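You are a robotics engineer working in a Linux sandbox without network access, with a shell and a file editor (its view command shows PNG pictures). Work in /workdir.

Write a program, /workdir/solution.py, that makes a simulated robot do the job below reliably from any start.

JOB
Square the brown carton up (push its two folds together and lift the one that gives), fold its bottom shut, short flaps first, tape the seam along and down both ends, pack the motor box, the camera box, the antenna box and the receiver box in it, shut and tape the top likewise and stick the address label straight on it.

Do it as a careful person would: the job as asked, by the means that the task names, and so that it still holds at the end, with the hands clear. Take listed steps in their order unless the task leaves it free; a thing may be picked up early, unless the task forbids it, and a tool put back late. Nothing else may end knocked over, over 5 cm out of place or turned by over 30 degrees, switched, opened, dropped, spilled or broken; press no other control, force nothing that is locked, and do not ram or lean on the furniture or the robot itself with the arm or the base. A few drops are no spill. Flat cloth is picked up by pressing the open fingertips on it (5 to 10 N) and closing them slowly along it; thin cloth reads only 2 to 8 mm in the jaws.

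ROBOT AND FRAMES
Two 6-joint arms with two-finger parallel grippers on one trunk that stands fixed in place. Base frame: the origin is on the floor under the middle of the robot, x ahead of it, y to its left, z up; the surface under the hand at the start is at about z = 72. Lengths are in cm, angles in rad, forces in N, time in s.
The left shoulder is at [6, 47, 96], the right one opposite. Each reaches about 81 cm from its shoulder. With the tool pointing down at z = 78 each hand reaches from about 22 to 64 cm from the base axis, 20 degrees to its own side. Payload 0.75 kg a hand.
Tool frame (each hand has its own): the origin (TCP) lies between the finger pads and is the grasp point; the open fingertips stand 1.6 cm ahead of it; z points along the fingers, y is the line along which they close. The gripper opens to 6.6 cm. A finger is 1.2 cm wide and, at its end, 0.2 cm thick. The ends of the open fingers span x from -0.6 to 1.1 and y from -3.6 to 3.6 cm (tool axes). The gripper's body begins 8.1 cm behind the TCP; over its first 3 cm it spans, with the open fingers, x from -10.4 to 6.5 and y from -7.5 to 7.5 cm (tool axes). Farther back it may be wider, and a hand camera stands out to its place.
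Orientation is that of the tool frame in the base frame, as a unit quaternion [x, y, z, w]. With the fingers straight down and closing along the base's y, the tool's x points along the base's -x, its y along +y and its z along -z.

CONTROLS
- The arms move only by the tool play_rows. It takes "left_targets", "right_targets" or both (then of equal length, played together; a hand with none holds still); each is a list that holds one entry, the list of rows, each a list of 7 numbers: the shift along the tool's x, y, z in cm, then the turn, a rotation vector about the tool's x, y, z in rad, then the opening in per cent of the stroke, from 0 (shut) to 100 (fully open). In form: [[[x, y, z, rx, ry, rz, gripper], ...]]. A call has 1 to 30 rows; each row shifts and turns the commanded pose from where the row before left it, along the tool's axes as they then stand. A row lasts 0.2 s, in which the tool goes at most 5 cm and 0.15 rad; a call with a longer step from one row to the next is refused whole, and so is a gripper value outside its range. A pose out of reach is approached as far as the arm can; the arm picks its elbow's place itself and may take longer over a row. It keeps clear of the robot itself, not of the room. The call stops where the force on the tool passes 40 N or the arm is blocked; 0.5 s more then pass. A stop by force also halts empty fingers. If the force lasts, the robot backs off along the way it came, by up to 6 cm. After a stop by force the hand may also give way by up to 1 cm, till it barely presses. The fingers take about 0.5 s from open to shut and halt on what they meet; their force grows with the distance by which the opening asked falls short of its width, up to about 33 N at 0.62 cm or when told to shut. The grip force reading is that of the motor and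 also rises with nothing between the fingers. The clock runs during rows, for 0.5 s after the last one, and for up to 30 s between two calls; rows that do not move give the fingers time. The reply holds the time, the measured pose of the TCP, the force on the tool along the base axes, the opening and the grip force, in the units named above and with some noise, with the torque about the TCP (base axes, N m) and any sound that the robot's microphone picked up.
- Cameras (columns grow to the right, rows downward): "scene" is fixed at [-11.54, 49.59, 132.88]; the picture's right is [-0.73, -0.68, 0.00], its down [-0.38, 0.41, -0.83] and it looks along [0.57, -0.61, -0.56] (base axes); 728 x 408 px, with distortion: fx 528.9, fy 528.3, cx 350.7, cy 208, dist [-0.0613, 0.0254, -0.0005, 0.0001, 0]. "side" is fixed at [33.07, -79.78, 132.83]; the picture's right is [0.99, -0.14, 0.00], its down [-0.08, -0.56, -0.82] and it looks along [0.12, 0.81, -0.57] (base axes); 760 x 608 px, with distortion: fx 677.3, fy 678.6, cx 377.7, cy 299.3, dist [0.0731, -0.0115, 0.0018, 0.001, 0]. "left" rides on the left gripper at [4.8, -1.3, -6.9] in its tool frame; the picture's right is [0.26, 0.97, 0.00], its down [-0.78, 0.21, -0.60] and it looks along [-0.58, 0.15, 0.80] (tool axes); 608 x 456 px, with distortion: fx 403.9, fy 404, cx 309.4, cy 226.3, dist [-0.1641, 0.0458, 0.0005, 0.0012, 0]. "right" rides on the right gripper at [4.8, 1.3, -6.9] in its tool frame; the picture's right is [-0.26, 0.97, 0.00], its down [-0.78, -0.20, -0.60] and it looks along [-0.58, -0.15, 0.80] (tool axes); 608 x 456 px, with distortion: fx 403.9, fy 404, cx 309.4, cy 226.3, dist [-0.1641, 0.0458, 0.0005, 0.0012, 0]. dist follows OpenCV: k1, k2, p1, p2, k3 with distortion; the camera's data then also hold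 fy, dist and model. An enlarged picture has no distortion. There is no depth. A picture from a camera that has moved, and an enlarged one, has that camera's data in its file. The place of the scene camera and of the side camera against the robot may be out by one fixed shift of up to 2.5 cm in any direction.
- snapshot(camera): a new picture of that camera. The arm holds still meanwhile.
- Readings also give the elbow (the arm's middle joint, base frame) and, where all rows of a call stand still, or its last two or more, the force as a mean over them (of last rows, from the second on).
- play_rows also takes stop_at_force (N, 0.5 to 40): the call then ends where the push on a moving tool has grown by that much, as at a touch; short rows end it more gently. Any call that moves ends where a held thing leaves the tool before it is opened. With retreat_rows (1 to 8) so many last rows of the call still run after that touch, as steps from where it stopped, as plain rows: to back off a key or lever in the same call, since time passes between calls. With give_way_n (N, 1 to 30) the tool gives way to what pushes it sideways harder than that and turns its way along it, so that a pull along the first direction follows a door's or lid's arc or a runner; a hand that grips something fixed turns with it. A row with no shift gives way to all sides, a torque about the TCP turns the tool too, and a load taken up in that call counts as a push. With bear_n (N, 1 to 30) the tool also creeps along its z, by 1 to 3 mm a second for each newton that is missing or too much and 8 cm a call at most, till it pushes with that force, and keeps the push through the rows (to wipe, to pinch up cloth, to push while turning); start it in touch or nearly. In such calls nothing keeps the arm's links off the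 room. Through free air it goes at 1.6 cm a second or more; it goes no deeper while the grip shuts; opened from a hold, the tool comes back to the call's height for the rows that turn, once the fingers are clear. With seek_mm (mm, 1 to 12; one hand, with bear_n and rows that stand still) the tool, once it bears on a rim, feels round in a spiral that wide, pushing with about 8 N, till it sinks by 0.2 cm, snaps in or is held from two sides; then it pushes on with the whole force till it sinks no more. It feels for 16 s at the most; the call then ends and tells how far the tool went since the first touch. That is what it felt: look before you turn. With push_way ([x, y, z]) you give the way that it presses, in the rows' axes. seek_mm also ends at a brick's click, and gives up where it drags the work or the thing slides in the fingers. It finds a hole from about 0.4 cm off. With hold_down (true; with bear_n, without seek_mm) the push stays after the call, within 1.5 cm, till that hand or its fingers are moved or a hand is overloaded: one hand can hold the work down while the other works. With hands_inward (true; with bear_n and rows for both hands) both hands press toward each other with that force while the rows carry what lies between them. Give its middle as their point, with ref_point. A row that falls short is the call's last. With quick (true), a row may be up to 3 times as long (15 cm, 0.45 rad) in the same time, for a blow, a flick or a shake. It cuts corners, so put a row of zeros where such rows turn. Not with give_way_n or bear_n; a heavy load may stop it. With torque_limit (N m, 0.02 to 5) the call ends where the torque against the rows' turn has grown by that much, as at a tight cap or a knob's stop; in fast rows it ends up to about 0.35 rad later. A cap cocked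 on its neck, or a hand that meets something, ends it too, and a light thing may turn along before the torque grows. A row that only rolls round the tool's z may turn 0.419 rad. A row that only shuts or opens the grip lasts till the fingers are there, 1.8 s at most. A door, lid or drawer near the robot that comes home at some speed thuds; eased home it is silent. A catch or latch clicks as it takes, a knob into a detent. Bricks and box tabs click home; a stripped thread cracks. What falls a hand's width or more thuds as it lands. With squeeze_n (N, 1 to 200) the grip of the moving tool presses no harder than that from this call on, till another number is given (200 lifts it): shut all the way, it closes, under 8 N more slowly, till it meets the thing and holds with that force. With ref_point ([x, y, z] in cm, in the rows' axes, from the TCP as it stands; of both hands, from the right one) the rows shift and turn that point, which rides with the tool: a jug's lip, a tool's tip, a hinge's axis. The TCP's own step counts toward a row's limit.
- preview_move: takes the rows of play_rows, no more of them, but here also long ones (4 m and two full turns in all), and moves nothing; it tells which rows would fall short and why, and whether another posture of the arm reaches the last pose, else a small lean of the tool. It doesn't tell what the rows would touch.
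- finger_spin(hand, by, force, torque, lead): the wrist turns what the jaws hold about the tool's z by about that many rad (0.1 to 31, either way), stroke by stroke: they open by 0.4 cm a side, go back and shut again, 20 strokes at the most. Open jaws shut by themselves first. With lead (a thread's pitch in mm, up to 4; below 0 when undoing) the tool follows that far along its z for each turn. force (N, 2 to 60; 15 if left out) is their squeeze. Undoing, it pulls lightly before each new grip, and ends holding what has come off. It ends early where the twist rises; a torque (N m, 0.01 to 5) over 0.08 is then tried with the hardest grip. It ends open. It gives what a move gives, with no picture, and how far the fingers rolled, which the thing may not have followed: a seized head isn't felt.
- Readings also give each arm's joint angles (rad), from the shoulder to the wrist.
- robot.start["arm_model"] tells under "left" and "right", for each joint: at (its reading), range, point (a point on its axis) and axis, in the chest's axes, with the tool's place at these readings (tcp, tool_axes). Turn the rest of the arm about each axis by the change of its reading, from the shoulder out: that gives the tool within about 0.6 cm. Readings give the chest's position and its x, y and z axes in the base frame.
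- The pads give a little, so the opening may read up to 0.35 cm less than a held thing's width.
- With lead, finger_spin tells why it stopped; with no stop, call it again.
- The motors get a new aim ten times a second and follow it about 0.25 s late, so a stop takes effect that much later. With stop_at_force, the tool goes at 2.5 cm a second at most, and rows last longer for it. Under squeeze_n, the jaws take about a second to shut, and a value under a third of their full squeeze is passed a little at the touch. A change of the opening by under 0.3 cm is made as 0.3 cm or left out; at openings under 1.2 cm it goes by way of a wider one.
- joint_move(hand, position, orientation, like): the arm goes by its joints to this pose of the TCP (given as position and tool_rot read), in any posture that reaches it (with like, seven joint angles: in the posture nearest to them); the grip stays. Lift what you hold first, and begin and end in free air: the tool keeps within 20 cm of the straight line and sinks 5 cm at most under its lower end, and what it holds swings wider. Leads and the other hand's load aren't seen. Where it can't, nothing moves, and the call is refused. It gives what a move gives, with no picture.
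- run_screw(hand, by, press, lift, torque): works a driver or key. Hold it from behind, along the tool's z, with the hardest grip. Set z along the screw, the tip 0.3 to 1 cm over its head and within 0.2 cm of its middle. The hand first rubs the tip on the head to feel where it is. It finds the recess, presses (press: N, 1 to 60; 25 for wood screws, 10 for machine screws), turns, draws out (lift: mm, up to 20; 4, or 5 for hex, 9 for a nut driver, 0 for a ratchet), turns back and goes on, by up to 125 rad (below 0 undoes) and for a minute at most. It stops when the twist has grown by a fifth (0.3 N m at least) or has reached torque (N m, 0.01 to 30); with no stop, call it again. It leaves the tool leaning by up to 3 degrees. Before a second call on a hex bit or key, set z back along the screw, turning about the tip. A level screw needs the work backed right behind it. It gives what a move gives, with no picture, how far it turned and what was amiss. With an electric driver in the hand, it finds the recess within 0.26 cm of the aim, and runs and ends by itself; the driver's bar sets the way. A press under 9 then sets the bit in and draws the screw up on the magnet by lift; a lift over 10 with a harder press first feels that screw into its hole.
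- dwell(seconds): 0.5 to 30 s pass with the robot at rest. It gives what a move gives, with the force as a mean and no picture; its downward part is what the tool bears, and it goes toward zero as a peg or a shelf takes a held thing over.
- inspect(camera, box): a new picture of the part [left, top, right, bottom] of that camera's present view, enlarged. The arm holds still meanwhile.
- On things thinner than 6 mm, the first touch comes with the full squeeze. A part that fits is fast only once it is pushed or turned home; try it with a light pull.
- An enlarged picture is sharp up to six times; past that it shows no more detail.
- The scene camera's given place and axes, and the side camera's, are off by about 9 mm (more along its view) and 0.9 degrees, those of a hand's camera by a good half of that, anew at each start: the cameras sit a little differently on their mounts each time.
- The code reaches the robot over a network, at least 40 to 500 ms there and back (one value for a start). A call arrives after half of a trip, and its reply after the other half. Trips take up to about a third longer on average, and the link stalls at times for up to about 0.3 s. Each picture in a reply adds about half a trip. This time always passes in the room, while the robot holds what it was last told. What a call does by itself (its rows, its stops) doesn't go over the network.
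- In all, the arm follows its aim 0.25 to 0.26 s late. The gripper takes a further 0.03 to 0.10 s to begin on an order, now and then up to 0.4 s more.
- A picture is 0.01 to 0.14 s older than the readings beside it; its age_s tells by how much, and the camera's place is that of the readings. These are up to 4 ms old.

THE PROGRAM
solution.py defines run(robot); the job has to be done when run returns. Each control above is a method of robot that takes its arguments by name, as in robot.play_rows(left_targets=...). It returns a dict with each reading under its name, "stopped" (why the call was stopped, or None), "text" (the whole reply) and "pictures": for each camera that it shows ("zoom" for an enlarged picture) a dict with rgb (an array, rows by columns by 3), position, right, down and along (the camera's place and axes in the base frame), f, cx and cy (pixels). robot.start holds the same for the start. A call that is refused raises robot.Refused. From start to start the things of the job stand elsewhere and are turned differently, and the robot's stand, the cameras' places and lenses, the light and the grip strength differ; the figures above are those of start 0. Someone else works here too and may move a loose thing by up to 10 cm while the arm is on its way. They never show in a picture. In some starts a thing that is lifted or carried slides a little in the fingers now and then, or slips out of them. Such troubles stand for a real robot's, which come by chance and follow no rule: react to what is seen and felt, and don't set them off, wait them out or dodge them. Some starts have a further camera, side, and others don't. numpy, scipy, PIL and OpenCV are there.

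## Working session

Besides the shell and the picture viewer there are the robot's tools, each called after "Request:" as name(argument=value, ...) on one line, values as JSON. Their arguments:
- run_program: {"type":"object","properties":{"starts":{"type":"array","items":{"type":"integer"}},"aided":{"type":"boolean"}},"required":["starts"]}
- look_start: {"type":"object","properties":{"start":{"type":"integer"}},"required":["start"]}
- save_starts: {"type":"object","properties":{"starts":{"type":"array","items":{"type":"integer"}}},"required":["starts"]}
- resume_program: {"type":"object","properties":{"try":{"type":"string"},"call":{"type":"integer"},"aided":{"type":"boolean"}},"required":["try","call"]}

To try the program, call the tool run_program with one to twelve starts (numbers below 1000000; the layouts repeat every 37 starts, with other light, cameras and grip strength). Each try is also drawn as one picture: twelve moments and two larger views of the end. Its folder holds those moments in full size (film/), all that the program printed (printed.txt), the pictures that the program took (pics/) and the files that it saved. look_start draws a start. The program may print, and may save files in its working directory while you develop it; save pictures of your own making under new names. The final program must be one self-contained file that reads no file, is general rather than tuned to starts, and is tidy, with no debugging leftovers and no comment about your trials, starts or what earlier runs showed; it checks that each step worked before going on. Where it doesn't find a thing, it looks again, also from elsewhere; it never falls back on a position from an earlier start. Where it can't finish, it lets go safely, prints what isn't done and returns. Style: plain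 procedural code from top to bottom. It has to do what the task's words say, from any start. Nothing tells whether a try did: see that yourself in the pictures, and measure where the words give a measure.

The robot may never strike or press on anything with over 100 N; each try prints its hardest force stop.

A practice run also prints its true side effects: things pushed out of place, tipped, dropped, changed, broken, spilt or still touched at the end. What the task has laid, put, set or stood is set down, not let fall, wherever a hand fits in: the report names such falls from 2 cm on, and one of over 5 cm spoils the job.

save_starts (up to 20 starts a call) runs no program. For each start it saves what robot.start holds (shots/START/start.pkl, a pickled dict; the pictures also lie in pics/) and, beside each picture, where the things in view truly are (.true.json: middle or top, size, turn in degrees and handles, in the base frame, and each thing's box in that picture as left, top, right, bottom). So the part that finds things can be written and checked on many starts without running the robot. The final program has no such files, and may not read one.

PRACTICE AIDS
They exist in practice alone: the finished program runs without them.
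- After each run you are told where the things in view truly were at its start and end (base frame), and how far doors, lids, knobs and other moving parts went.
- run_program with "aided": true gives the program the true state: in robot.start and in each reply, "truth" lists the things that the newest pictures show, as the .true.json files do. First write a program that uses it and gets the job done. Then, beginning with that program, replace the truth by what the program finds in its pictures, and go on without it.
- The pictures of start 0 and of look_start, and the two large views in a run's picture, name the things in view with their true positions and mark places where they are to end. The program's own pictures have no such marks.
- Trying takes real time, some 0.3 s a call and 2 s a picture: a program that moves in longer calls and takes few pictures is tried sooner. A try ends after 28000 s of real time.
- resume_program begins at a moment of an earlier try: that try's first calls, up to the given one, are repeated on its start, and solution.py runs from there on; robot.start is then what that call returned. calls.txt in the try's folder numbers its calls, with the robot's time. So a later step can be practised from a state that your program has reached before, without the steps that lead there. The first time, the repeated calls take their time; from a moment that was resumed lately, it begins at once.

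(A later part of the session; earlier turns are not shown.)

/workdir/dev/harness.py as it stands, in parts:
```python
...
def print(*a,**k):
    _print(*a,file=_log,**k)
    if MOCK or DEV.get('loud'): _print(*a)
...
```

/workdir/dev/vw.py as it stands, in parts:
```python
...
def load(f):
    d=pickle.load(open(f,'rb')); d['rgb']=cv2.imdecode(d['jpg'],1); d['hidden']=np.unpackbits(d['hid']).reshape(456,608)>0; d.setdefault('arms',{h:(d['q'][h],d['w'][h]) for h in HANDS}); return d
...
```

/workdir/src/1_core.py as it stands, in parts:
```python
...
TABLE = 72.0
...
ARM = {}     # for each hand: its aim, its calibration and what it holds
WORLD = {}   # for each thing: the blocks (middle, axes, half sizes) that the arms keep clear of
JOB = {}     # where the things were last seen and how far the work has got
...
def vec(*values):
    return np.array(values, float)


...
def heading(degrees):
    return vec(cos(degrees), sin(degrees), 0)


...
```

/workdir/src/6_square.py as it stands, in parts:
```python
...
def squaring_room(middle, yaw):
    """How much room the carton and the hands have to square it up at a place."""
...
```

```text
start 22: the program ran to its end; ended at 1423 s after 699 calls; force stops 0; side effects: none; picture: runs/137_start22/film.png
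truly, at the start (base frame, cm): motor box middle [31.7, 30.4, 74.0], turned 25.0 degrees; brown carton inside top [29.1, 1.9, 79.8], turned -82.0 degrees; camera box middle [30.0, 22.2, 73.8], turned 176.0 degrees; antenna box middle [43.9, 28.1, 73.4], turned -63.0 degrees; receiver box middle [40.5, 18.7, 73.2], turned 0.0 degrees; address label middle [59.2, 20.0, 79.5], turned -70.0 degrees; brown carton back wall middle [35.6, -12.4, 73.1], turned to 178.0 degrees (shut 90.0, open 0.0); brown carton left wall middle [33.0, 6.0, 72.8], turned to 2.0 degrees (shut 90.0, open 0.0); brown carton back top flap middle [44.4, -11.1, 73.1], turned to 0.0 degrees (shut 90.0, open 0.0); brown carton front top flap middle [42.3, 3.7, 72.2], turned to 0.0 degrees (shut 90.0, open 0.0); brown carton left top flap middle [41.4, 7.1, 72.8], turned to 0.0 degrees (shut 90.0, open 0.0); brown carton back bottom flap middle [26.8, -13.6, 73.1], turned to 0.0 degrees (shut 90.0, open 0.0); brown carton front bottom flap middle [24.7, 1.3, 72.2], turned to 0.0 degrees (shut 90.0, open 0.0); brown carton right wall middle [36.0, -15.9, 72.4], turned to 2.0 degrees (shut 90.0, open 0.0); brown carton left bottom flap middle [24.6, 4.8, 72.8], turned to 0.0 degrees (shut 90.0, open 0.0); brown carton right top flap middle [44.5, -14.7, 72.4], turned to -0.0 degrees (shut 90.0, open 0.0)
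truly, at the end (base frame, cm): brown carton middle [44.1, -7.0, 77.2], turned -88.0 degrees; motor box middle [40.5, -5.8, 74.5], turned 177.0 degrees; brown carton inside top [36.5, -7.4, 72.8], turned -88.0 degrees; camera box middle [33.1, -5.9, 74.4], turned 92.0 degrees; antenna box middle [40.0, -13.5, 74.1], turned -88.0 degrees; receiver box middle [33.6, -13.8, 73.9], turned 90.0 degrees; address label middle [33.4, -6.9, 82.5], turned -178.0 degrees; red tape gun middle [43.3, -39.3, 74.9], turned -19.0 degrees; brown carton right top flap middle [36.7, -14.8, 81.7], turned to 93.0 degrees (shut 90.0, open 0.0); brown carton right wall middle [36.9, -18.6, 77.2], turned to 89.1 degrees (shut 90.0, open 0.0); brown carton back top flap middle [32.6, -7.7, 82.3], turned to 90.5 degrees (shut 90.0, open 0.0); brown carton front top flap middle [40.3, -7.2, 82.3], turned to 90.5 degrees (shut 90.0, open 0.0); brown carton right bottom flap middle [36.7, -14.8, 72.5], turned to 89.7 degrees (shut 90.0, open 0.0); power lead middle [35.0, -64.2, 72.3]; power lead middle [41.8, -64.2, 72.3]; brown carton back wall middle [28.8, -7.9, 77.2], turned to 90.9 degrees (shut 90.0, open 0.0)
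truly, parts that move: brown carton back wall turns from 90 (shut) to 0 (open) degrees: 178 at the start, 45 to 178 on the way, 90.9 at the end; brown carton left wall turns from 90 (shut) to 0 (open) degrees: 2 at the start, 2 to 135 on the way, 89.1 at the end; brown carton back top flap turns from 90 (shut) to 0 (open) degrees: 0 at the start, -69.9 to 90.6 on the way, 90.5 at the end; brown carton front top flap turns from 90 (shut) to 0 (open) degrees: 0 at the start, -68.3 to 90.7 on the way, 90.5 at the end; brown carton left top flap turns from 90 (shut) to 0 (open) degrees: 0 at the start, 0 to 172 on the way, 96.4 at the end; brown carton back bottom flap turns from 90 (shut) to 0 (open) degrees: 0 at the start, 0 to 90.8 on the way, 90 at the end; brown carton front bottom flap turns from 90 (shut) to 0 (open) degrees: 0 at the start, 0 to 90.9 on the way, 90 at the end; brown carton right wall turns from 90 (shut) to 0 (open) degrees: 2 at the start, 2 to 135 on the way, 89.1 at the end
END travel1 t 1422.6 calls 699 real 1293 
 slow@671

start 57: the program ran to its end; ended at 789 s after 380 calls; force stops 0; side effects: ct motor is still touched; ct camera is still touched; ct antenna is still touched; ct receiver is still touched; picture: runs/137_start57/film.png
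truly, at the start (base frame, cm): brown carton middle [42.7, -15.9, 72.2], turned -105.0 degrees; motor box middle [29.1, 15.0, 74.0], turned -132.0 degrees; brown carton inside top [38.4, -14.8, 79.8], turned -105.0 degrees; camera box middle [30.4, 3.1, 73.8], turned 88.0 degrees; antenna box middle [41.4, 20.1, 73.4], turned -87.0 degrees; receiver box middle [39.9, 7.2, 73.2], turned 107.0 degrees; address label middle [49.0, 17.4, 79.5], turned -79.0 degrees; label feeder middle [52.7, 18.1, 75.7], turned -79.0 degrees; brown carton left bottom flap middle [35.4, -10.3, 72.8], turned to 0.0 degrees (shut 90.0, open 0.0); brown carton front bottom flap middle [34.1, -13.6, 72.2], turned to 0.0 degrees (shut 90.0, open 0.0); brown carton left wall middle [43.6, -12.5, 72.8], turned to 2.0 degrees (shut 90.0, open 0.0); brown carton back bottom flap middle [30.3, -28.1, 73.1], turned to 0.0 degrees (shut 90.0, open 0.0); brown carton back wall middle [38.9, -30.4, 73.1], turned to 178.0 degrees (shut 90.0, open 0.0); brown carton left top flap middle [51.8, -14.7, 72.8], turned to 0.0 degrees (shut 90.0, open 0.0); brown carton front top flap middle [51.3, -18.2, 72.2], turned to 0.0 degrees (shut 90.0, open 0.0); brown carton back top flap middle [47.5, -32.7, 73.1], turned to 0.0 degrees (shut 90.0, open 0.0)
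truly, at the end (base frame, cm): brown carton middle [30.4, -17.8, 77.2], turned 90.0 degrees; motor box middle [13.7, 4.5, 85.3], turned 180.0 degrees; brown carton inside top [38.1, -17.8, 72.8], turned 90.0 degrees; camera box middle [3.9, 4.4, 85.1], turned 0.0 degrees; antenna box middle [14.0, -5.3, 84.7], turned 179.0 degrees; receiver box middle [3.8, -5.4, 84.5], turned -1.0 degrees; address label middle [49.0, 17.4, 79.5], turned -79.0 degrees; brown carton right top flap middle [38.0, -6.4, 85.7], turned to -0.0 degrees (shut 90.0, open 0.0); brown carton left top flap middle [38.2, -28.8, 85.7], turned to 0.0 degrees (shut 90.0, open 0.0); red tape gun middle [42.5, -52.1, 74.9], turned -16.0 degrees; brown carton right wall middle [38.0, -6.4, 77.2], turned to 88.5 degrees (shut 90.0, open 0.0); label feeder middle [52.7, 18.1, 75.7], turned -79.0 degrees; brown carton left wall middle [38.2, -28.8, 77.2], turned to 88.5 degrees (shut 90.0, open 0.0); brown carton back top flap middle [45.8, -17.3, 86.1], turned to -0.6 degrees (shut 90.0, open 0.0); brown carton front top flap middle [30.5, -17.8, 86.1], turned to 1.3 degrees (shut 90.0, open 0.0); brown carton right bottom flap middle [38.2, -10.2, 72.6], turned to 91.3 degrees (shut 90.0, open 0.0)
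truly, parts that move: brown carton left bottom flap turns from 90 (shut) to 0 (open) degrees: 0 at the start, 0 to 172 on the way, 91.5 at the end; brown carton front bottom flap turns from 90 (shut) to 0 (open) degrees: 0 at the start, 0 to 90.6 on the way, 90.4 at the end; brown carton left wall turns from 90 (shut) to 0 (open) degrees: 2 at the start, 2 to 135 on the way, 88.5 at the end; brown carton back bottom flap turns from 90 (shut) to 0 (open) degrees: 0 at the start, 0 to 90.6 on the way, 90.4 at the end; brown carton back wall turns from 90 (shut) to 0 (open) degrees: 178 at the start, 45 to 178 on the way, 91.5 at the end; brown carton left top flap turns from 90 (shut) to 0 (open) degrees: 0 at the start, 0 to 0 on the way, 0 at the end; brown carton front top flap turns from 90 (shut) to 0 (open) degrees: 0 at the start, -0.7 to 3.8 on the way, 1.3 at the end; brown carton back top flap turns from 90 (shut) to 0 (open) degrees: 0 at the start, -2.7 to 1.5 on the way, -0.6 at the end
END pack_box1 t 788.7 calls 380 real 790 
 pack_box1@355 bend_long_flaps>reach>travel: a pose is out of reach 
 pack_box1@362 bend_long_flaps>reach>travel: a pose is out of reach 
 pack_box1@369 bend_long_flaps>reach>travel: a pose is out of reach 
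 pack_box1@376 bend_long_flaps>reach>travel: a pose is out of reach

start 67: the program ran to its end; ended at 256 s after 154 calls; force stops 4, the hardest at 44 N; side effects: ct motor is still touched; ct camera is still touched; ct antenna is still touched; ct receiver is still touched; picture: runs/137_start67/film.png
truly, at the start (base frame, cm): brown carton middle [44.8, -22.3, 72.2], turned -105.0 degrees; motor box middle [30.1, 12.2, 74.0], turned -19.0 degrees; brown carton inside top [40.5, -21.2, 79.8], turned -105.0 degrees; camera box middle [28.5, -8.6, 73.8], turned -156.0 degrees; antenna box middle [41.2, 8.1, 73.4], turned 21.0 degrees; receiver box middle [38.9, -3.7, 73.2], turned -128.0 degrees; address label middle [51.8, 5.3, 79.5], turned -81.0 degrees; brown carton left bottom flap middle [37.5, -16.8, 72.8], turned to 0.0 degrees (shut 90.0, open 0.0); brown carton front bottom flap middle [36.3, -20.1, 72.2], turned to 0.0 degrees (shut 90.0, open 0.0); label feeder middle [55.5, 5.9, 75.7], turned -81.0 degrees; brown carton left wall middle [45.7, -18.9, 72.8], turned to 2.0 degrees (shut 90.0, open 0.0); brown carton back bottom flap middle [32.4, -34.5, 73.1], turned to 0.0 degrees (shut 90.0, open 0.0); brown carton back wall middle [41.0, -36.8, 73.1], turned to 178.0 degrees (shut 90.0, open 0.0); brown carton left top flap middle [54.0, -21.1, 72.8], turned to 0.0 degrees (shut 90.0, open 0.0); brown carton front top flap middle [53.4, -24.6, 72.2], turned to 0.0 degrees (shut 90.0, open 0.0); brown carton back top flap middle [49.6, -39.1, 73.1], turned to 0.0 degrees (shut 90.0, open 0.0)
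truly, at the end (base frame, cm): brown carton middle [38.7, -9.8, 72.2], turned -98.0 degrees; motor box middle [13.6, 4.1, 85.3], turned 0.0 degrees; brown carton inside top [34.3, -9.2, 79.8], turned -98.0 degrees; camera box middle [3.6, -4.7, 85.1], turned -179.0 degrees; antenna box middle [3.6, 4.3, 84.7], turned 2.0 degrees; receiver box middle [4.0, -14.3, 84.5], turned 1.0 degrees; address label middle [51.8, 5.4, 79.5], turned -81.0 degrees; brown carton back wall middle [36.6, -24.7, 73.1], turned to 178.0 degrees (shut 90.0, open 0.0); brown carton left wall middle [39.2, -6.3, 72.8], turned to 2.0 degrees (shut 90.0, open 0.0); brown carton back top flap middle [45.4, -25.9, 73.1], turned to 0.0 degrees (shut 90.0, open 0.0); brown carton left bottom flap middle [30.8, -5.2, 72.8], turned to 0.1 degrees (shut 90.0, open 0.0); brown carton back bottom flap middle [27.8, -23.4, 73.1], turned to 0.0 degrees (shut 90.0, open 0.0); brown carton left top flap middle [47.6, -7.5, 72.8], turned to 0.4 degrees (shut 90.0, open 0.0); brown carton front bottom flap middle [29.9, -8.6, 72.2], turned to 0.1 degrees (shut 90.0, open 0.0); brown carton front top flap middle [47.5, -11.0, 72.2], turned to -0.0 degrees (shut 90.0, open 0.0); label feeder middle [55.6, 6.0, 75.7], turned -81.0 degrees
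truly, parts that move: brown carton left bottom flap turns from 90 (shut) to 0 (open) degrees: 0 at the start, 0 to 0.4 on the way, 0.1 at the end; brown carton front bottom flap turns from 90 (shut) to 0 (open) degrees: 0 at the start, 0 to 0.1 on the way, 0.1 at the end; brown carton left wall turns from 90 (shut) to 0 (open) degrees: 2 at the start, 2 to 2 on the way, 2 at the end; brown carton back bottom flap turns from 90 (shut) to 0 (open) degrees: 0 at the start, 0 to 0 on the way, 0 at the end; brown carton back wall turns from 90 (shut) to 0 (open) degrees: 178 at the start, 178 to 178 on the way, 178 at the end; brown carton left top flap turns from 90 (shut) to 0 (open) degrees: 0 at the start, 0 to 0.4 on the way, 0.4 at the end; brown carton front top flap turns from 90 (shut) to 0 (open) degrees: 0 at the start, 0 to 0.2 on the way, -0 at the end; brown carton back top flap turns from 90 (shut) to 0 (open) degrees: 0 at the start, 0 to 0 on the way, 0 at the end
END open_up1 t 256.4 calls 154 real 302 
 open_up1@119 place_flat_carton>drag>move: stopped in row 7 (right hand): the force on the tool passed  
 open_up1@130 place_flat_carton>drag>move: stopped in row 8 (right hand): the force on the tool passed  
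 open_up1@140 place_flat_carton>drag>move: stopped in row 6 (right hand): the force on the tool passed  
 open_up1@150 place_flat_carton>drag>move: stopped in row 8 (right hand): the force on the tool passed

start 25: the program ran to its end; ended at 1617 s after 786 calls; force stops 0; side effects: none; picture: runs/137_start25/film.png
truly, at the start (base frame, cm): brown carton middle [50.4, -17.5, 72.2], turned -131.0 degrees; motor box middle [32.6, 16.4, 74.0], turned 100.0 degrees; brown carton inside top [47.1, -14.6, 79.8], turned -131.0 degrees; camera box middle [34.1, 3.1, 73.8], turned 0.0 degrees; antenna box middle [46.6, 7.2, 73.4], turned -36.0 degrees; receiver box middle [31.8, -6.1, 73.2], turned -50.0 degrees; address label middle [57.1, 7.4, 79.5], turned -91.0 degrees; brown carton back bottom flap middle [33.9, -22.9, 73.1], turned to 0.0 degrees (shut 90.0, open 0.0); brown carton right bottom flap middle [31.8, -25.8, 72.4], turned to -0.0 degrees (shut 90.0, open 0.0); brown carton back wall middle [40.5, -28.8, 73.1], turned to 178.0 degrees (shut 90.0, open 0.0); brown carton right wall middle [38.2, -31.4, 72.4], turned to 2.0 degrees (shut 90.0, open 0.0); brown carton front bottom flap middle [43.8, -11.6, 72.2], turned to 0.0 degrees (shut 90.0, open 0.0); brown carton left bottom flap middle [46.4, -9.3, 72.8], turned to 0.0 degrees (shut 90.0, open 0.0); brown carton back top flap middle [47.2, -34.6, 73.1], turned to 0.0 degrees (shut 90.0, open 0.0); brown carton left wall middle [52.8, -14.9, 72.8], turned to 2.0 degrees (shut 90.0, open 0.0); brown carton right top flap middle [44.6, -37.0, 72.4], turned to -0.0 degrees (shut 90.0, open 0.0)
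truly, at the end (base frame, cm): brown carton middle [47.6, -9.7, 77.2], turned -87.0 degrees; motor box middle [43.9, -8.7, 74.5], turned -88.0 degrees; brown carton inside top [39.9, -10.1, 72.8], turned -87.0 degrees; camera box middle [36.9, -9.1, 74.3], turned -87.0 degrees; antenna box middle [44.6, -16.1, 74.1], turned -89.0 degrees; receiver box middle [38.3, -15.3, 73.9], turned 92.0 degrees; address label middle [36.4, -9.8, 82.5], turned -179.0 degrees; brown carton right top flap middle [40.2, -17.6, 81.8], turned to 92.3 degrees (shut 90.0, open 0.0); brown carton right wall middle [40.4, -21.4, 77.2], turned to 88.9 degrees (shut 90.0, open 0.0); brown carton back top flap middle [36.0, -10.6, 82.3], turned to 90.4 degrees (shut 90.0, open 0.0); brown carton front top flap middle [43.8, -9.9, 82.3], turned to 90.4 degrees (shut 90.0, open 0.0); brown carton right bottom flap middle [40.2, -17.6, 72.5], turned to 89.7 degrees (shut 90.0, open 0.0); brown carton back wall middle [32.2, -10.8, 77.2], turned to 91.1 degrees (shut 90.0, open 0.0); red tape gun middle [49.1, -62.6, 74.9], turned 4.0 degrees
truly, parts that move: brown carton back bottom flap turns from 90 (shut) to 0 (open) degrees: 0 at the start, 0 to 90.8 on the way, 90 at the end; brown carton right bottom flap turns from 90 (shut) to 0 (open) degrees: -0 at the start, -0 to 172 on the way, 89.7 at the end; brown carton back wall turns from 90 (shut) to 0 (open) degrees: 178 at the start, 45 to 178 on the way, 91.1 at the end; brown carton right wall turns from 90 (shut) to 0 (open) degrees: 2 at the start, 2 to 135 on the way, 88.9 at the end; brown carton front bottom flap turns from 90 (shut) to 0 (open) degrees: 0 at the start, 0 to 90.9 on the way, 90 at the end; brown carton left bottom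 flap turns from 90 (shut) to 0 (open) degrees: 0 at the start, 0 to 172 on the way, 89.7 at the end; brown carton back top flap turns from 90 (shut) to 0 (open) degrees: 0 at the start, -68.6 to 90.6 on the way, 90.4 at the end; brown carton left wall turns from 90 (shut) to 0 (open) degrees: 2 at the start, 2 to 135 on the way, 88.9 at the end
END travel1 t 1617.3 calls 786 real 1429 
 tape_half4@651 locate: the tape is not to be seen

start 26: the program ran to its end; ended at 621 s after 331 calls; force stops 0; side effects: ct motor is still touched; ct camera is still touched; ct antenna is still touched; ct receiver is still touched; picture: runs/137_start26/film.png
truly, at the start (base frame, cm): brown carton middle [48.0, -17.0, 72.2], turned -96.0 degrees; motor box middle [34.0, 14.2, 74.0], turned 84.0 degrees; brown carton inside top [43.6, -16.5, 79.8], turned -96.0 degrees; camera box middle [33.6, 5.9, 73.8], turned -122.0 degrees; antenna box middle [41.4, 14.4, 73.4], turned -93.0 degrees; receiver box middle [45.7, 5.7, 73.2], turned 0.0 degrees; address label middle [52.9, 13.3, 79.5], turned -89.0 degrees; brown carton left bottom flap middle [39.9, -12.6, 72.8], turned to 0.0 degrees (shut 90.0, open 0.0); brown carton front bottom flap middle [39.2, -16.1, 72.2], turned to 0.0 degrees (shut 90.0, open 0.0); brown carton left wall middle [48.4, -13.5, 72.8], turned to 2.0 degrees (shut 90.0, open 0.0); brown carton back bottom flap middle [37.7, -31.0, 73.1], turned to 0.0 degrees (shut 90.0, open 0.0); brown carton back wall middle [46.6, -31.9, 73.1], turned to 178.0 degrees (shut 90.0, open 0.0); brown carton right bottom flap middle [37.8, -34.6, 72.4], turned to -0.0 degrees (shut 90.0, open 0.0); brown carton left top flap middle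 [56.8, -14.3, 72.8], turned to 0.0 degrees (shut 90.0, open 0.0); brown carton right wall middle [46.2, -35.4, 72.4], turned to 2.0 degrees (shut 90.0, open 0.0); brown carton front top flap middle [56.9, -17.8, 72.2], turned to 0.0 degrees (shut 90.0, open 0.0)
truly, at the end (base frame, cm): brown carton middle [39.2, -20.4, 72.2], turned -94.0 degrees; motor box middle [2.8, -4.7, 85.3], turned -1.0 degrees; brown carton inside top [34.7, -20.1, 79.8], turned -94.0 degrees; camera box middle [2.9, 5.0, 85.1], turned 178.0 degrees; antenna box middle [12.9, 5.0, 84.7], turned 180.0 degrees; receiver box middle [2.9, -13.9, 84.5], turned -90.0 degrees; address label middle [52.9, 13.3, 79.5], turned -89.0 degrees; brown carton back wall middle [38.1, -35.4, 73.1], turned to 178.0 degrees (shut 90.0, open 0.0); brown carton right wall middle [37.8, -38.9, 72.4], turned to 2.0 degrees (shut 90.0, open 0.0); brown carton back top flap middle [46.9, -36.0, 73.1], turned to 0.0 degrees (shut 90.0, open 0.0); brown carton back bottom flap middle [29.2, -34.7, 73.1], turned to 0.0 degrees (shut 90.0, open 0.0); brown carton left wall middle [39.4, -16.9, 72.8], turned to 2.0 degrees (shut 90.0, open 0.0); brown carton right top flap middle [46.3, -39.5, 72.4], turned to -0.0 degrees (shut 90.0, open 0.0); brown carton front top flap middle [48.0, -21.1, 72.2], turned to 0.1 degrees (shut 90.0, open 0.0); brown carton right bottom flap middle [29.3, -38.2, 72.4], turned to -0.0 degrees (shut 90.0, open 0.0); brown carton front bottom flap middle [30.3, -19.8, 72.2], turned to 0.1 degrees (shut 90.0, open 0.0)
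truly, parts that move: brown carton left bottom flap turns from 90 (shut) to 0 (open) degrees: 0 at the start, 0 to 0 on the way, 0 at the end; brown carton front bottom flap turns from 90 (shut) to 0 (open) degrees: 0 at the start, 0 to 0.1 on the way, 0.1 at the end; brown carton left wall turns from 90 (shut) to 0 (open) degrees: 2 at the start, 2 to 2 on the way, 2 at the end; brown carton back bottom flap turns from 90 (shut) to 0 (open) degrees: 0 at the start, 0 to 0 on the way, 0 at the end; brown carton back wall turns from 90 (shut) to 0 (open) degrees: 178 at the start, 178 to 178 on the way, 178 at the end; brown carton right bottom flap turns from 90 (shut) to 0 (open) degrees: -0 at the start, -0 to -0 on the way, -0 at the end; brown carton left top flap turns from 90 (shut) to 0 (open) degrees: 0 at the start, 0 to 0 on the way, 0 at the end; brown carton right wall turns from 90 (shut) to 0 (open) degrees: 2 at the start, 2 to 2 on the way, 2 at the end
END open_up1 t 620.9 calls 331 real 584 
 open_up1@145 place_flat_carton: the flat carton does not slide to where there is room 
 open_up1@207 place_flat_carton: the flat carton does not slide to where there is room 
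 open_up1@267 place_flat_carton: the flat carton does not slide to where there is room 
 open_up1@327 place_flat_carton: the flat carton does not slide to where there is room

start 29: the program ran to its end; ended at 1658 s after 722 calls; force stops 0; side effects: none; picture: runs/137_start29/film.png
truly, at the start (base frame, cm): brown carton middle [40.0, -5.9, 72.2], turned -66.0 degrees; motor box middle [32.7, 23.3, 74.0], turned -11.0 degrees; brown carton inside top [36.0, -7.7, 79.8], turned -66.0 degrees; camera box middle [51.3, 15.0, 73.8], turned -97.0 degrees; antenna box middle [43.5, 19.6, 73.4], turned 68.0 degrees; receiver box middle [32.7, 12.5, 73.2], turned -14.0 degrees; address label middle [63.3, 15.8, 79.5], turned -75.0 degrees; brown carton left bottom flap middle [30.8, -6.2, 72.8], turned to 0.0 degrees (shut 90.0, open 0.0); brown carton front bottom flap middle [31.9, -9.5, 72.2], turned to 0.0 degrees (shut 90.0, open 0.0); brown carton left top flap middle [46.3, 0.8, 72.8], turned to 0.0 degrees (shut 90.0, open 0.0); brown carton left wall middle [38.6, -2.7, 72.8], turned to 2.0 degrees (shut 90.0, open 0.0); brown carton front top flap middle [48.1, -2.2, 72.2], turned to 0.0 degrees (shut 90.0, open 0.0); brown carton back bottom flap middle [38.1, -23.2, 73.1], turned to 0.0 degrees (shut 90.0, open 0.0); label feeder middle [67.0, 16.8, 75.7], turned -75.0 degrees; brown carton back wall middle [46.2, -19.6, 73.1], turned to 178.0 degrees (shut 90.0, open 0.0); brown carton back top flap middle [54.3, -15.9, 73.1], turned to 0.0 degrees (shut 90.0, open 0.0)
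truly, at the end (base frame, cm): brown carton middle [47.2, -9.2, 77.2], turned -85.0 degrees; motor box middle [43.2, -7.9, 74.6], turned 90.0 degrees; brown carton inside top [39.6, -9.8, 72.8], turned -85.0 degrees; camera box middle [36.1, -8.9, 74.3], turned 95.0 degrees; antenna box middle [43.7, -15.5, 74.1], turned 91.0 degrees; receiver box middle [37.5, -15.1, 73.9], turned 94.0 degrees; address label middle [36.0, -9.5, 82.5], turned -177.0 degrees; brown carton right top flap middle [40.1, -17.3, 81.8], turned to 92.2 degrees (shut 90.0, open 0.0); brown carton right wall middle [40.5, -21.1, 77.2], turned to 89.0 degrees (shut 90.0, open 0.0); red tape gun middle [50.1, -47.7, 74.9], turned 12.0 degrees; brown carton back top flap middle [35.7, -10.4, 82.3], turned to 90.5 degrees (shut 90.0, open 0.0); brown carton front top flap middle [43.4, -9.5, 82.3], turned to 90.4 degrees (shut 90.0, open 0.0); brown carton back wall middle [31.9, -10.7, 77.2], turned to 91.0 degrees (shut 90.0, open 0.0)
truly, parts that move: brown carton left bottom flap turns from 90 (shut) to 0 (open) degrees: 0 at the start, 0 to 172 on the way, 89.7 at the end; brown carton front bottom flap turns from 90 (shut) to 0 (open) degrees: 0 at the start, 0 to 90.6 on the way, 90 at the end; brown carton left top flap turns from 90 (shut) to 0 (open) degrees: 0 at the start, 0 to 172 on the way, 96.5 at the end; brown carton left wall turns from 90 (shut) to 0 (open) degrees: 2 at the start, 2 to 135 on the way, 89 at the end; brown carton front top flap turns from 90 (shut) to 0 (open) degrees: 0 at the start, -69.3 to 90.7 on the way, 90.4 at the end; brown carton back bottom flap turns from 90 (shut) to 0 (open) degrees: 0 at the start, 0 to 90.6 on the way, 90 at the end; brown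 carton back wall turns from 90 (shut) to 0 (open) degrees: 178 at the start, 45 to 178 on the way, 91 at the end; brown carton back top flap turns from 90 (shut) to 0 (open) degrees: 0 at the start, -71.2 to 90.6 on the way, 90.5 at the end
END travel1 t 1657.8 calls 722 real 1346 
 tape_half4@596 take_gun>move>play: stopped in row 16 (right hand): the held thing left the tool

start 32: the program ran to its end; ended at 1558 s after 721 calls; force stops 0; side effects: none; picture: runs/137_start32/film.png
truly, at the start (base frame, cm): brown carton middle [44.8, -23.0, 72.2], turned -56.0 degrees; motor box middle [31.5, 18.0, 74.0], turned -165.0 degrees; brown carton inside top [41.1, -25.5, 79.8], turned -56.0 degrees; camera box middle [46.2, 0.7, 73.8], turned -65.0 degrees; antenna box middle [45.5, 16.8, 73.4], turned -25.0 degrees; receiver box middle [36.0, -0.9, 73.2], turned -157.0 degrees; address label middle [61.3, 9.5, 79.5], turned -62.0 degrees; brown carton back bottom flap middle [45.9, -40.4, 73.1], turned to 0.0 degrees (shut 90.0, open 0.0); brown carton back wall middle [53.2, -35.4, 73.1], turned to 178.0 degrees (shut 90.0, open 0.0); brown carton right bottom flap middle [48.2, -43.1, 72.4], turned to -0.0 degrees (shut 90.0, open 0.0); brown carton right wall middle [55.2, -38.3, 72.4], turned to 2.0 degrees (shut 90.0, open 0.0); brown carton front bottom flap middle [37.4, -28.0, 72.2], turned to 0.0 degrees (shut 90.0, open 0.0); brown carton back top flap middle [60.6, -30.4, 73.1], turned to 0.0 degrees (shut 90.0, open 0.0); brown carton right top flap middle [62.2, -33.5, 72.4], turned to -0.0 degrees (shut 90.0, open 0.0); brown carton left bottom flap middle [35.8, -24.9, 72.8], turned to 0.0 degrees (shut 90.0, open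 0.0); brown carton left wall middle [42.8, -20.1, 72.8], turned to 2.0 degrees (shut 90.0, open 0.0)
truly, at the end (base frame, cm): brown carton middle [47.3, -15.0, 77.2], turned -89.0 degrees; motor box middle [43.5, -13.8, 74.5], turned 89.0 degrees; brown carton inside top [39.6, -15.2, 72.8], turned -89.0 degrees; camera box middle [36.0, -13.2, 74.4], turned 91.0 degrees; antenna box middle [43.3, -21.3, 74.1], turned 89.0 degrees; receiver box middle [36.7, -20.8, 73.9], turned -92.0 degrees; address label middle [36.5, -14.8, 82.5], turned -178.0 degrees; brown carton right top flap middle [39.7, -22.6, 81.8], turned to 91.1 degrees (shut 90.0, open 0.0); brown carton right wall middle [39.8, -26.5, 77.2], turned to 89.2 degrees (shut 90.0, open 0.0); brown carton back top flap middle [35.7, -15.4, 82.3], turned to 90.4 degrees (shut 90.0, open 0.0); brown carton front top flap middle [43.4, -15.1, 82.3], turned to 90.3 degrees (shut 90.0, open 0.0); brown carton back wall middle [31.9, -15.5, 77.2], turned to 90.8 degrees (shut 90.0, open 0.0); brown carton right bottom flap middle [39.7, -22.6, 72.5], turned to 89.7 degrees (shut 90.0, open 0.0); brown carton left top flap middle [39.5, -7.9, 81.7], turned to 93.7 degrees (shut 90.0, open 0.0); red tape gun middle [51.2, -58.9, 74.9], turned 13.0 degrees; brown carton back bottom flap middle [35.7, -15.4, 72.2], turned to 90.0 degrees (shut 90.0, open 0.0)
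truly, parts that move: brown carton back bottom flap turns from 90 (shut) to 0 (open) degrees: 0 at the start, 0 to 90.6 on the way, 90 at the end; brown carton back wall turns from 90 (shut) to 0 (open) degrees: 178 at the start, 45 to 178 on the way, 90.8 at the end; brown carton right bottom flap turns from 90 (shut) to 0 (open) degrees: -0 at the start, -0 to 172 on the way, 89.7 at the end; brown carton right wall turns from 90 (shut) to 0 (open) degrees: 2 at the start, 2 to 135 on the way, 89.2 at the end; brown carton front bottom flap turns from 90 (shut) to 0 (open) degrees: 0 at the start, 0 to 90.6 on the way, 90 at the end; brown carton back top flap turns from 90 (shut) to 0 (open) degrees: 0 at the start, -69.8 to 90.5 on the way, 90.4 at the end; brown carton right top flap turns from 90 (shut) to 0 (open) degrees: -0 at the start, -0 to 147 on the way, 91.1 at the end; brown carton left bottom flap turns from 90 (shut) to 0 (open) degrees: 0 at the start, 0 to 172 on the way, 89.7 at the end
END travel1 t 1557.4 calls 721 real 1528 
 slow@692

start 34: the program ran to its end; ended at 1451 s after 678 calls; force stops 0; side effects: none; picture: runs/137_start34/film.png
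truly, at the start (base frame, cm): brown carton middle [46.2, -9.7, 72.2], turned -109.0 degrees; motor box middle [52.8, 11.9, 74.0], turned -20.0 degrees; brown carton inside top [42.0, -8.3, 79.8], turned -109.0 degrees; camera box middle [34.1, 8.5, 73.8], turned -12.0 degrees; antenna box middle [43.3, 19.1, 73.4], turned -91.0 degrees; receiver box middle [33.8, 19.1, 73.2], turned 169.0 degrees; address label middle [63.1, 15.8, 79.5], turned -84.0 degrees; brown carton back bottom flap middle [33.0, -21.0, 73.1], turned to 0.0 degrees (shut 90.0, open 0.0); brown carton front bottom flap middle [37.8, -6.8, 72.2], turned to 0.0 degrees (shut 90.0, open 0.0); brown carton left bottom flap middle [39.3, -3.6, 72.8], turned to 0.0 degrees (shut 90.0, open 0.0); brown carton right bottom flap middle [32.2, -24.5, 72.4], turned to -0.0 degrees (shut 90.0, open 0.0); brown carton back wall middle [41.4, -23.9, 73.1], turned to 178.0 degrees (shut 90.0, open 0.0); brown carton left wall middle [47.4, -6.4, 72.8], turned to 2.0 degrees (shut 90.0, open 0.0); brown carton back top flap middle [49.8, -26.7, 73.1], turned to 0.0 degrees (shut 90.0, open 0.0); brown carton front top flap middle [54.6, -12.5, 72.2], turned to 0.0 degrees (shut 90.0, open 0.0); brown carton left top flap middle [55.4, -9.1, 72.8], turned to 0.0 degrees (shut 90.0, open 0.0)
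truly, at the end (base frame, cm): brown carton middle [47.1, -9.9, 77.2], turned -89.0 degrees; motor box middle [43.3, -8.3, 74.6], turned 86.0 degrees; brown carton inside top [39.4, -10.0, 72.8], turned -89.0 degrees; camera box middle [36.3, -8.7, 74.4], turned -91.0 degrees; antenna box middle [42.8, -16.0, 74.1], turned -92.0 degrees; receiver box middle [36.8, -15.2, 73.9], turned -90.0 degrees; address label middle [36.0, -10.0, 82.5], turned 179.0 degrees; brown carton right top flap middle [39.5, -17.5, 81.9], turned to 90.4 degrees (shut 90.0, open 0.0); brown carton right wall middle [39.6, -21.3, 77.2], turned to 89.2 degrees (shut 90.0, open 0.0); red tape gun middle [46.2, -45.8, 74.9], turned 4.0 degrees; brown carton back top flap middle [35.6, -10.3, 82.3], turned to 90.3 degrees (shut 90.0, open 0.0); brown carton front top flap middle [43.3, -9.9, 82.3], turned to 90.3 degrees (shut 90.0, open 0.0); brown carton right bottom flap middle [39.5, -17.5, 72.5], turned to 89.7 degrees (shut 90.0, open 0.0); brown carton back wall middle [31.8, -10.3, 77.2], turned to 90.8 degrees (shut 90.0, open 0.0)
truly, parts that move: brown carton back bottom flap turns from 90 (shut) to 0 (open) degrees: 0 at the start, 0 to 90.8 on the way, 90 at the end; brown carton front bottom flap turns from 90 (shut) to 0 (open) degrees: 0 at the start, 0 to 90.8 on the way, 90 at the end; brown carton left bottom flap turns from 90 (shut) to 0 (open) degrees: 0 at the start, 0 to 172 on the way, 89.7 at the end; brown carton right bottom flap turns from 90 (shut) to 0 (open) degrees: -0 at the start, -0 to 172 on the way, 89.7 at the end; brown carton back wall turns from 90 (shut) to 0 (open) degrees: 178 at the start, 45 to 178 on the way, 90.8 at the end; brown carton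 left wall turns from 90 (shut) to 0 (open) degrees: 2 at the start, 2 to 135 on the way, 89.2 at the end; brown carton back top flap turns from 90 (shut) to 0 (open) degrees: 0 at the start, -67 to 90.5 on the way, 90.3 at the end; brown carton front top flap turns from 90 (shut) to 0 (open) degrees: 0 at the start, -64.6 to 90.6 on the way, 90.3 at the end
END travel1 t 1451.3 calls 678 real 1268

start 35: the program ran to its end; ended at 1566 s after 861 calls; force stops 1, the hardest at 43 N; side effects: none; picture: runs/137_start35/film.png
truly, at the start (base frame, cm): brown carton middle [38.4, -4.8, 72.2], turned -81.0 degrees; motor box middle [28.6, 32.7, 74.0], turned 48.0 degrees; brown carton inside top [34.0, -5.4, 79.8], turned -81.0 degrees; camera box middle [28.7, 22.8, 73.8], turned 75.0 degrees; antenna box middle [38.6, 29.0, 73.4], turned 65.0 degrees; receiver box middle [34.1, 13.4, 73.2], turned 0.0 degrees; address label middle [50.3, 26.9, 79.5], turned -76.0 degrees; label feeder middle [53.9, 27.9, 75.7], turned -76.0 degrees; brown carton left bottom flap middle [29.5, -2.6, 72.8], turned to 0.0 degrees (shut 90.0, open 0.0); brown carton front bottom flap middle [29.6, -6.1, 72.2], turned to 0.0 degrees (shut 90.0, open 0.0); brown carton left wall middle [37.9, -1.3, 72.8], turned to 2.0 degrees (shut 90.0, open 0.0); brown carton back bottom flap middle [31.9, -20.9, 73.1], turned to 0.0 degrees (shut 90.0, open 0.0); brown carton left top flap middle [46.3, 0.0, 72.8], turned to 0.0 degrees (shut 90.0, open 0.0); brown carton back wall middle [40.7, -19.6, 73.1], turned to 178.0 degrees (shut 90.0, open 0.0); brown carton front top flap middle [47.2, -3.4, 72.2], turned to 0.0 degrees (shut 90.0, open 0.0); brown carton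 right bottom flap middle [32.8, -24.3, 72.4], turned to -0.0 degrees (shut 90.0, open 0.0)
truly, at the end (base frame, cm): brown carton middle [45.5, -7.7, 77.2], turned -89.0 degrees; motor box middle [41.2, -5.8, 74.6], turned -180.0 degrees; brown carton inside top [37.8, -7.9, 72.8], turned -89.0 degrees; camera box middle [33.8, -6.3, 74.4], turned -91.0 degrees; antenna box middle [40.6, -13.5, 74.1], turned 86.0 degrees; receiver box middle [34.8, -13.3, 73.9], turned 90.0 degrees; address label middle [33.7, -7.9, 82.5], turned -179.0 degrees; red tape gun middle [45.9, -40.7, 74.9], turned 29.0 degrees; brown carton right top flap middle [37.9, -15.3, 81.9], turned to 90.3 degrees (shut 90.0, open 0.0); brown carton right wall middle [38.0, -19.1, 77.2], turned to 89.2 degrees (shut 90.0, open 0.0); label feeder middle [53.9, 27.9, 75.7], turned -76.0 degrees; brown carton back top flap middle [33.9, -8.1, 82.3], turned to 90.3 degrees (shut 90.0, open 0.0); brown carton front top flap middle [41.7, -7.8, 82.3], turned to 90.3 degrees (shut 90.0, open 0.0); power lead middle [35.0, -64.2, 72.3]; power lead middle [41.8, -64.2, 72.3]; power lead middle [28.2, -64.2, 72.3]
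truly, parts that move: brown carton left bottom flap turns from 90 (shut) to 0 (open) degrees: 0 at the start, 0 to 172 on the way, 89.7 at the end; brown carton front bottom flap turns from 90 (shut) to 0 (open) degrees: 0 at the start, 0 to 90.4 on the way, 90 at the end; brown carton left wall turns from 90 (shut) to 0 (open) degrees: 2 at the start, 2 to 135 on the way, 89.2 at the end; brown carton back bottom flap turns from 90 (shut) to 0 (open) degrees: 0 at the start, 0 to 90.4 on the way, 90 at the end; brown carton left top flap turns from 90 (shut) to 0 (open) degrees: 0 at the start, 0 to 172 on the way, 93.9 at the end; brown carton back wall turns from 90 (shut) to 0 (open) degrees: 178 at the start, 45 to 178 on the way, 90.8 at the end; brown carton front top flap turns from 90 (shut) to 0 (open) degrees: 0 at the start, -69.4 to 90.6 on the way, 90.3 at the end; brown carton right bottom flap turns from 90 (shut) to 0 (open) degrees: -0 at the start, -0 to 172 on the way, 89.7 at the end
END travel1 t 1566.2 calls 861 real 1348 
 park_box2@43 take_box: the antenna box is no longer where it was 
 open_up1@137 open_carton>move>play: stopped in row 6 (right hand): the force on the tool passed  
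 pack_box3@488 : something is in the way of the antenna box 
 pack_box3@526 : something is in the way of the antenna box
```

```bash
cd /workdir; W=200 dev/lg 137_start67 open_up1 | head -14; grep "at t=" runs/137_start67/log.txt | head -4 | cut -c1-220; cd dev; cat > t33.py <<'P'
from vw import *
run='/workdir/runs/'+sys.argv[1]; c=pickle.load(open(run+'/ck_open_up1.pkl','rb')); last=None
for f in sorted(glob.glob(run+'/view_*.pkl')):
    d=pickle.load(open(f,'rb')); t=d['truth']['brown carton']
    if c['n']<d['n']<c['n']+int(sys.argv[2]) and (t['centre'],t['yaw'])!=last: print(d['n'],(t['centre']+7.6*heading(t['yaw']))[:2].round(1),t['yaw'],end=' | '); last=t['centre'],t['yaw']
ARM.update(c['ARM']); WORLD.update(c['WORLD']); JOB.update(c['JOB']); print(JOB['gun'],JOB['label'])
for yaw in (-90,-83,-97):
  for x in (37.5,39.5,41.5): print(yaw,x,np.round([squaring_room(vec(x,y,TABLE),yaw) for y in range(-10,-35,-2)],1))
P
./ex t33.py 137_start67 60; ./ex t33.py 137_start26 130
```

```text
CHECKPOINT open_up1 call 83 t=141.2 real=192
146.4 flat carton err [ 0.3 -0.2] yaw -0.4 q=0.99 
159.3 find_flat_carton flat carton NOT FOUND q=0.99
165.5 flat carton err [ 0. -0.1] yaw -0.7 q=0.98 
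182.1 flat carton err [ 0.2 -0.1] yaw -0.1 q=0.99 
194.1 flat carton err [-0. -0.3] yaw -0.5 q=0.98 
200.8 STOP stopped in row 7 (right hand): the force on the tool passed its limit at 43 N (the readings are from after the stop); the commanded pose is now the measured one
TROUBLE 200.8 call 119 open_up:1376 > place_flat_carton:1295 > drag:1271 > move:414 > play:2337 > play:376 stopped in row 7 (right hand): the force on the tool passed its limit at 43 N (the readings a
open up: stopped in row 7 (right hand): the force on the tool passed its limit at 43 N (the readings are from after the stop); the commanded pose is now the measured one
210.8 flat carton err [0.2 0.1] yaw -0.3 q=0.98 
218.1 STOP stopped in row 8 (right hand): the force on the tool passed its limit at 40 N (the readings are from after the stop); the commanded pose is now the measured one
TROUBLE 218.1 call 130 open_up:1376 > place_flat_carton:1295 > drag:1271 > move:414 > play:2337 > play:376 stopped in row 8 (right hand): the force on the tool passed its limit at 40 N (the readings a
open up: stopped in row 8 (right hand): the force on the tool passed its limit at 40 N (the readings are from after the stop); the commanded pose is now the measured one
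229.4 flat carton err [0.1 0. ] yaw -0.2 q=0.99 
   at t=200.8 l p=[38.9 -3.  73.7] p-aim=[0. 0. 0.] lag=[0 0 0 0 0 0] F=[-12.  16.   6.] w=0.0
   at t=200.8 r p=[ 37.9 -25.2  73.5] p-aim=[0. 0. 0.] lag=[0 0 0 0 0 0] F=[-3. -3.  9.] w=0.04
   at t=218.1 l p=[38.9 -2.5 73.7] p-aim=[0. 0. 0.] lag=[0 0 0 0 0 0] F=[-11.  14.   4.] w=0.0
   at t=218.1 r p=[ 38.  -24.9  73.5] p-aim=[0. 0. 0.] lag=[0 0 0 0 0 0] F=[5. 4. 0.] w=0.02
85 [ 42.8 -29.6] -105.0 | 93 [ 40.  -24.7] -98.0 | 107 [ 39.5 -20.9] -92.0 | 114 [ 38.2 -18.3] -93.0 | 125 [ 37.9 -18.1] -95.0 | 136 [ 37.9 -17.9] -96.0 | (array([ 40.87, -59.53,  74.9 ]), np.float64(-0.9513479730141419), 1) (array([52.09,  5.16, 79.5 ]), np.float64(9.412336540024242))
-90 37.5 [ -0.8  -0.8  -0.2  -0.3  -0.2  -0.4  -0.2   0.1   0.1   0.1  -0.1 -99.  -99. ]
-90 39.5 [ -0.8  -1.6  -2.   -2.   -1.7  -1.4  -1.3  -1.3  -1.3  -1.  -99.  -99.  -99. ]
-90 41.5 [ -0.8  -1.6  -2.9  -3.3  -3.3  -3.2  -2.   -1.3  -1.3 -99.  -99.  -99.  -99. ]
-83 37.5 [  1.3   1.3   1.3 -99.  -99.  -99.  -99.  -99.  -99.  -99.   -0.9  -1.9 -99. ]
-83 39.5 [ -0.8  -0.8  -0.1   0.3 -99.  -99.  -99.  -99.  -99.    0.   -0.9 -99.  -99. ]
-83 41.5 [ -0.8  -1.   -1.4  -1.1  -0.9  -0.8  -0.5  -0.2   0.   -0.3 -99.  -99.  -99. ]
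-97 37.5 [ -1.6  -2.6  -2.6  -2.3  -2.   -2.   -1.6  -1.3  -1.3 -99.  -99.  -99.  -99. ]
-97 39.5 [ -1.6  -2.9  -3.3  -3.3  -3.3  -2.   -1.3  -1.3 -99.  -99.  -99.  -99.  -99. ]
-97 41.5 [ -1.6  -2.9  -3.3  -3.3  -3.3  -2.   -2.   -2.  -99.  -99.  -99.  -99.  -99. ]
83 [ 47.2 -24.6] -96.0 | 90 [ 38.8 -27.9] -94.0 | 188 [ 38.7 -28. ] -94.0 | (array([ 48.06, -62.35,  74.9 ]), np.float64(-1.925075341535841), 1) (array([53.63, 13.31, 79.5 ]), np.float64(2.145457197609306))
-90 37.5 [  0.6   0.4   0.2   0.1   0.1   0.1   1.    2.2   2.8   3.8   2.9 -99.  -99. ]
-90 39.5 [ -0.8  -0.2  -0.2  -0.1  -0.1   0.    0.1   0.6   1.8   3.1 -99.  -99.  -99. ]
-90 41.5 [ -2.   -1.9  -1.9  -1.3  -1.3  -1.3  -0.2   0.6   1.8 -99.  -99.  -99.  -99. ]
-83 37.5 [  1.3   1.3   1.3 -99.  -99.  -99.  -99.  -99.  -99.  -99.    1.3   1.3 -99. ]
-83 39.5 [  1.2   1.    1.1   1.1 -99.  -99.  -99.  -99.  -99.    2.7   2.5 -99.  -99. ]
-83 41.5 [ -0.6  -0.4   0.2   0.1   0.1   0.1   0.2   1.4   2.3   1.8 -99.  -99.  -99. ]
-97 37.5 [ -1.2  -1.3  -1.3  -1.3  -1.3  -0.6   0.3   1.4   2.8 -99.  -99.  -99.  -99. ]
-97 39.5 [ -2.6  -2.2  -1.4  -1.3  -1.3  -0.8   0.1   0.8 -99.  -99.  -99.  -99.  -99. ]
-97 41.5 [ -3.3  -2.1  -1.4  -1.3  -1.3  -1.1  -1.   -0.9 -99.  -99.  -99.  -99.  -99. ]
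```

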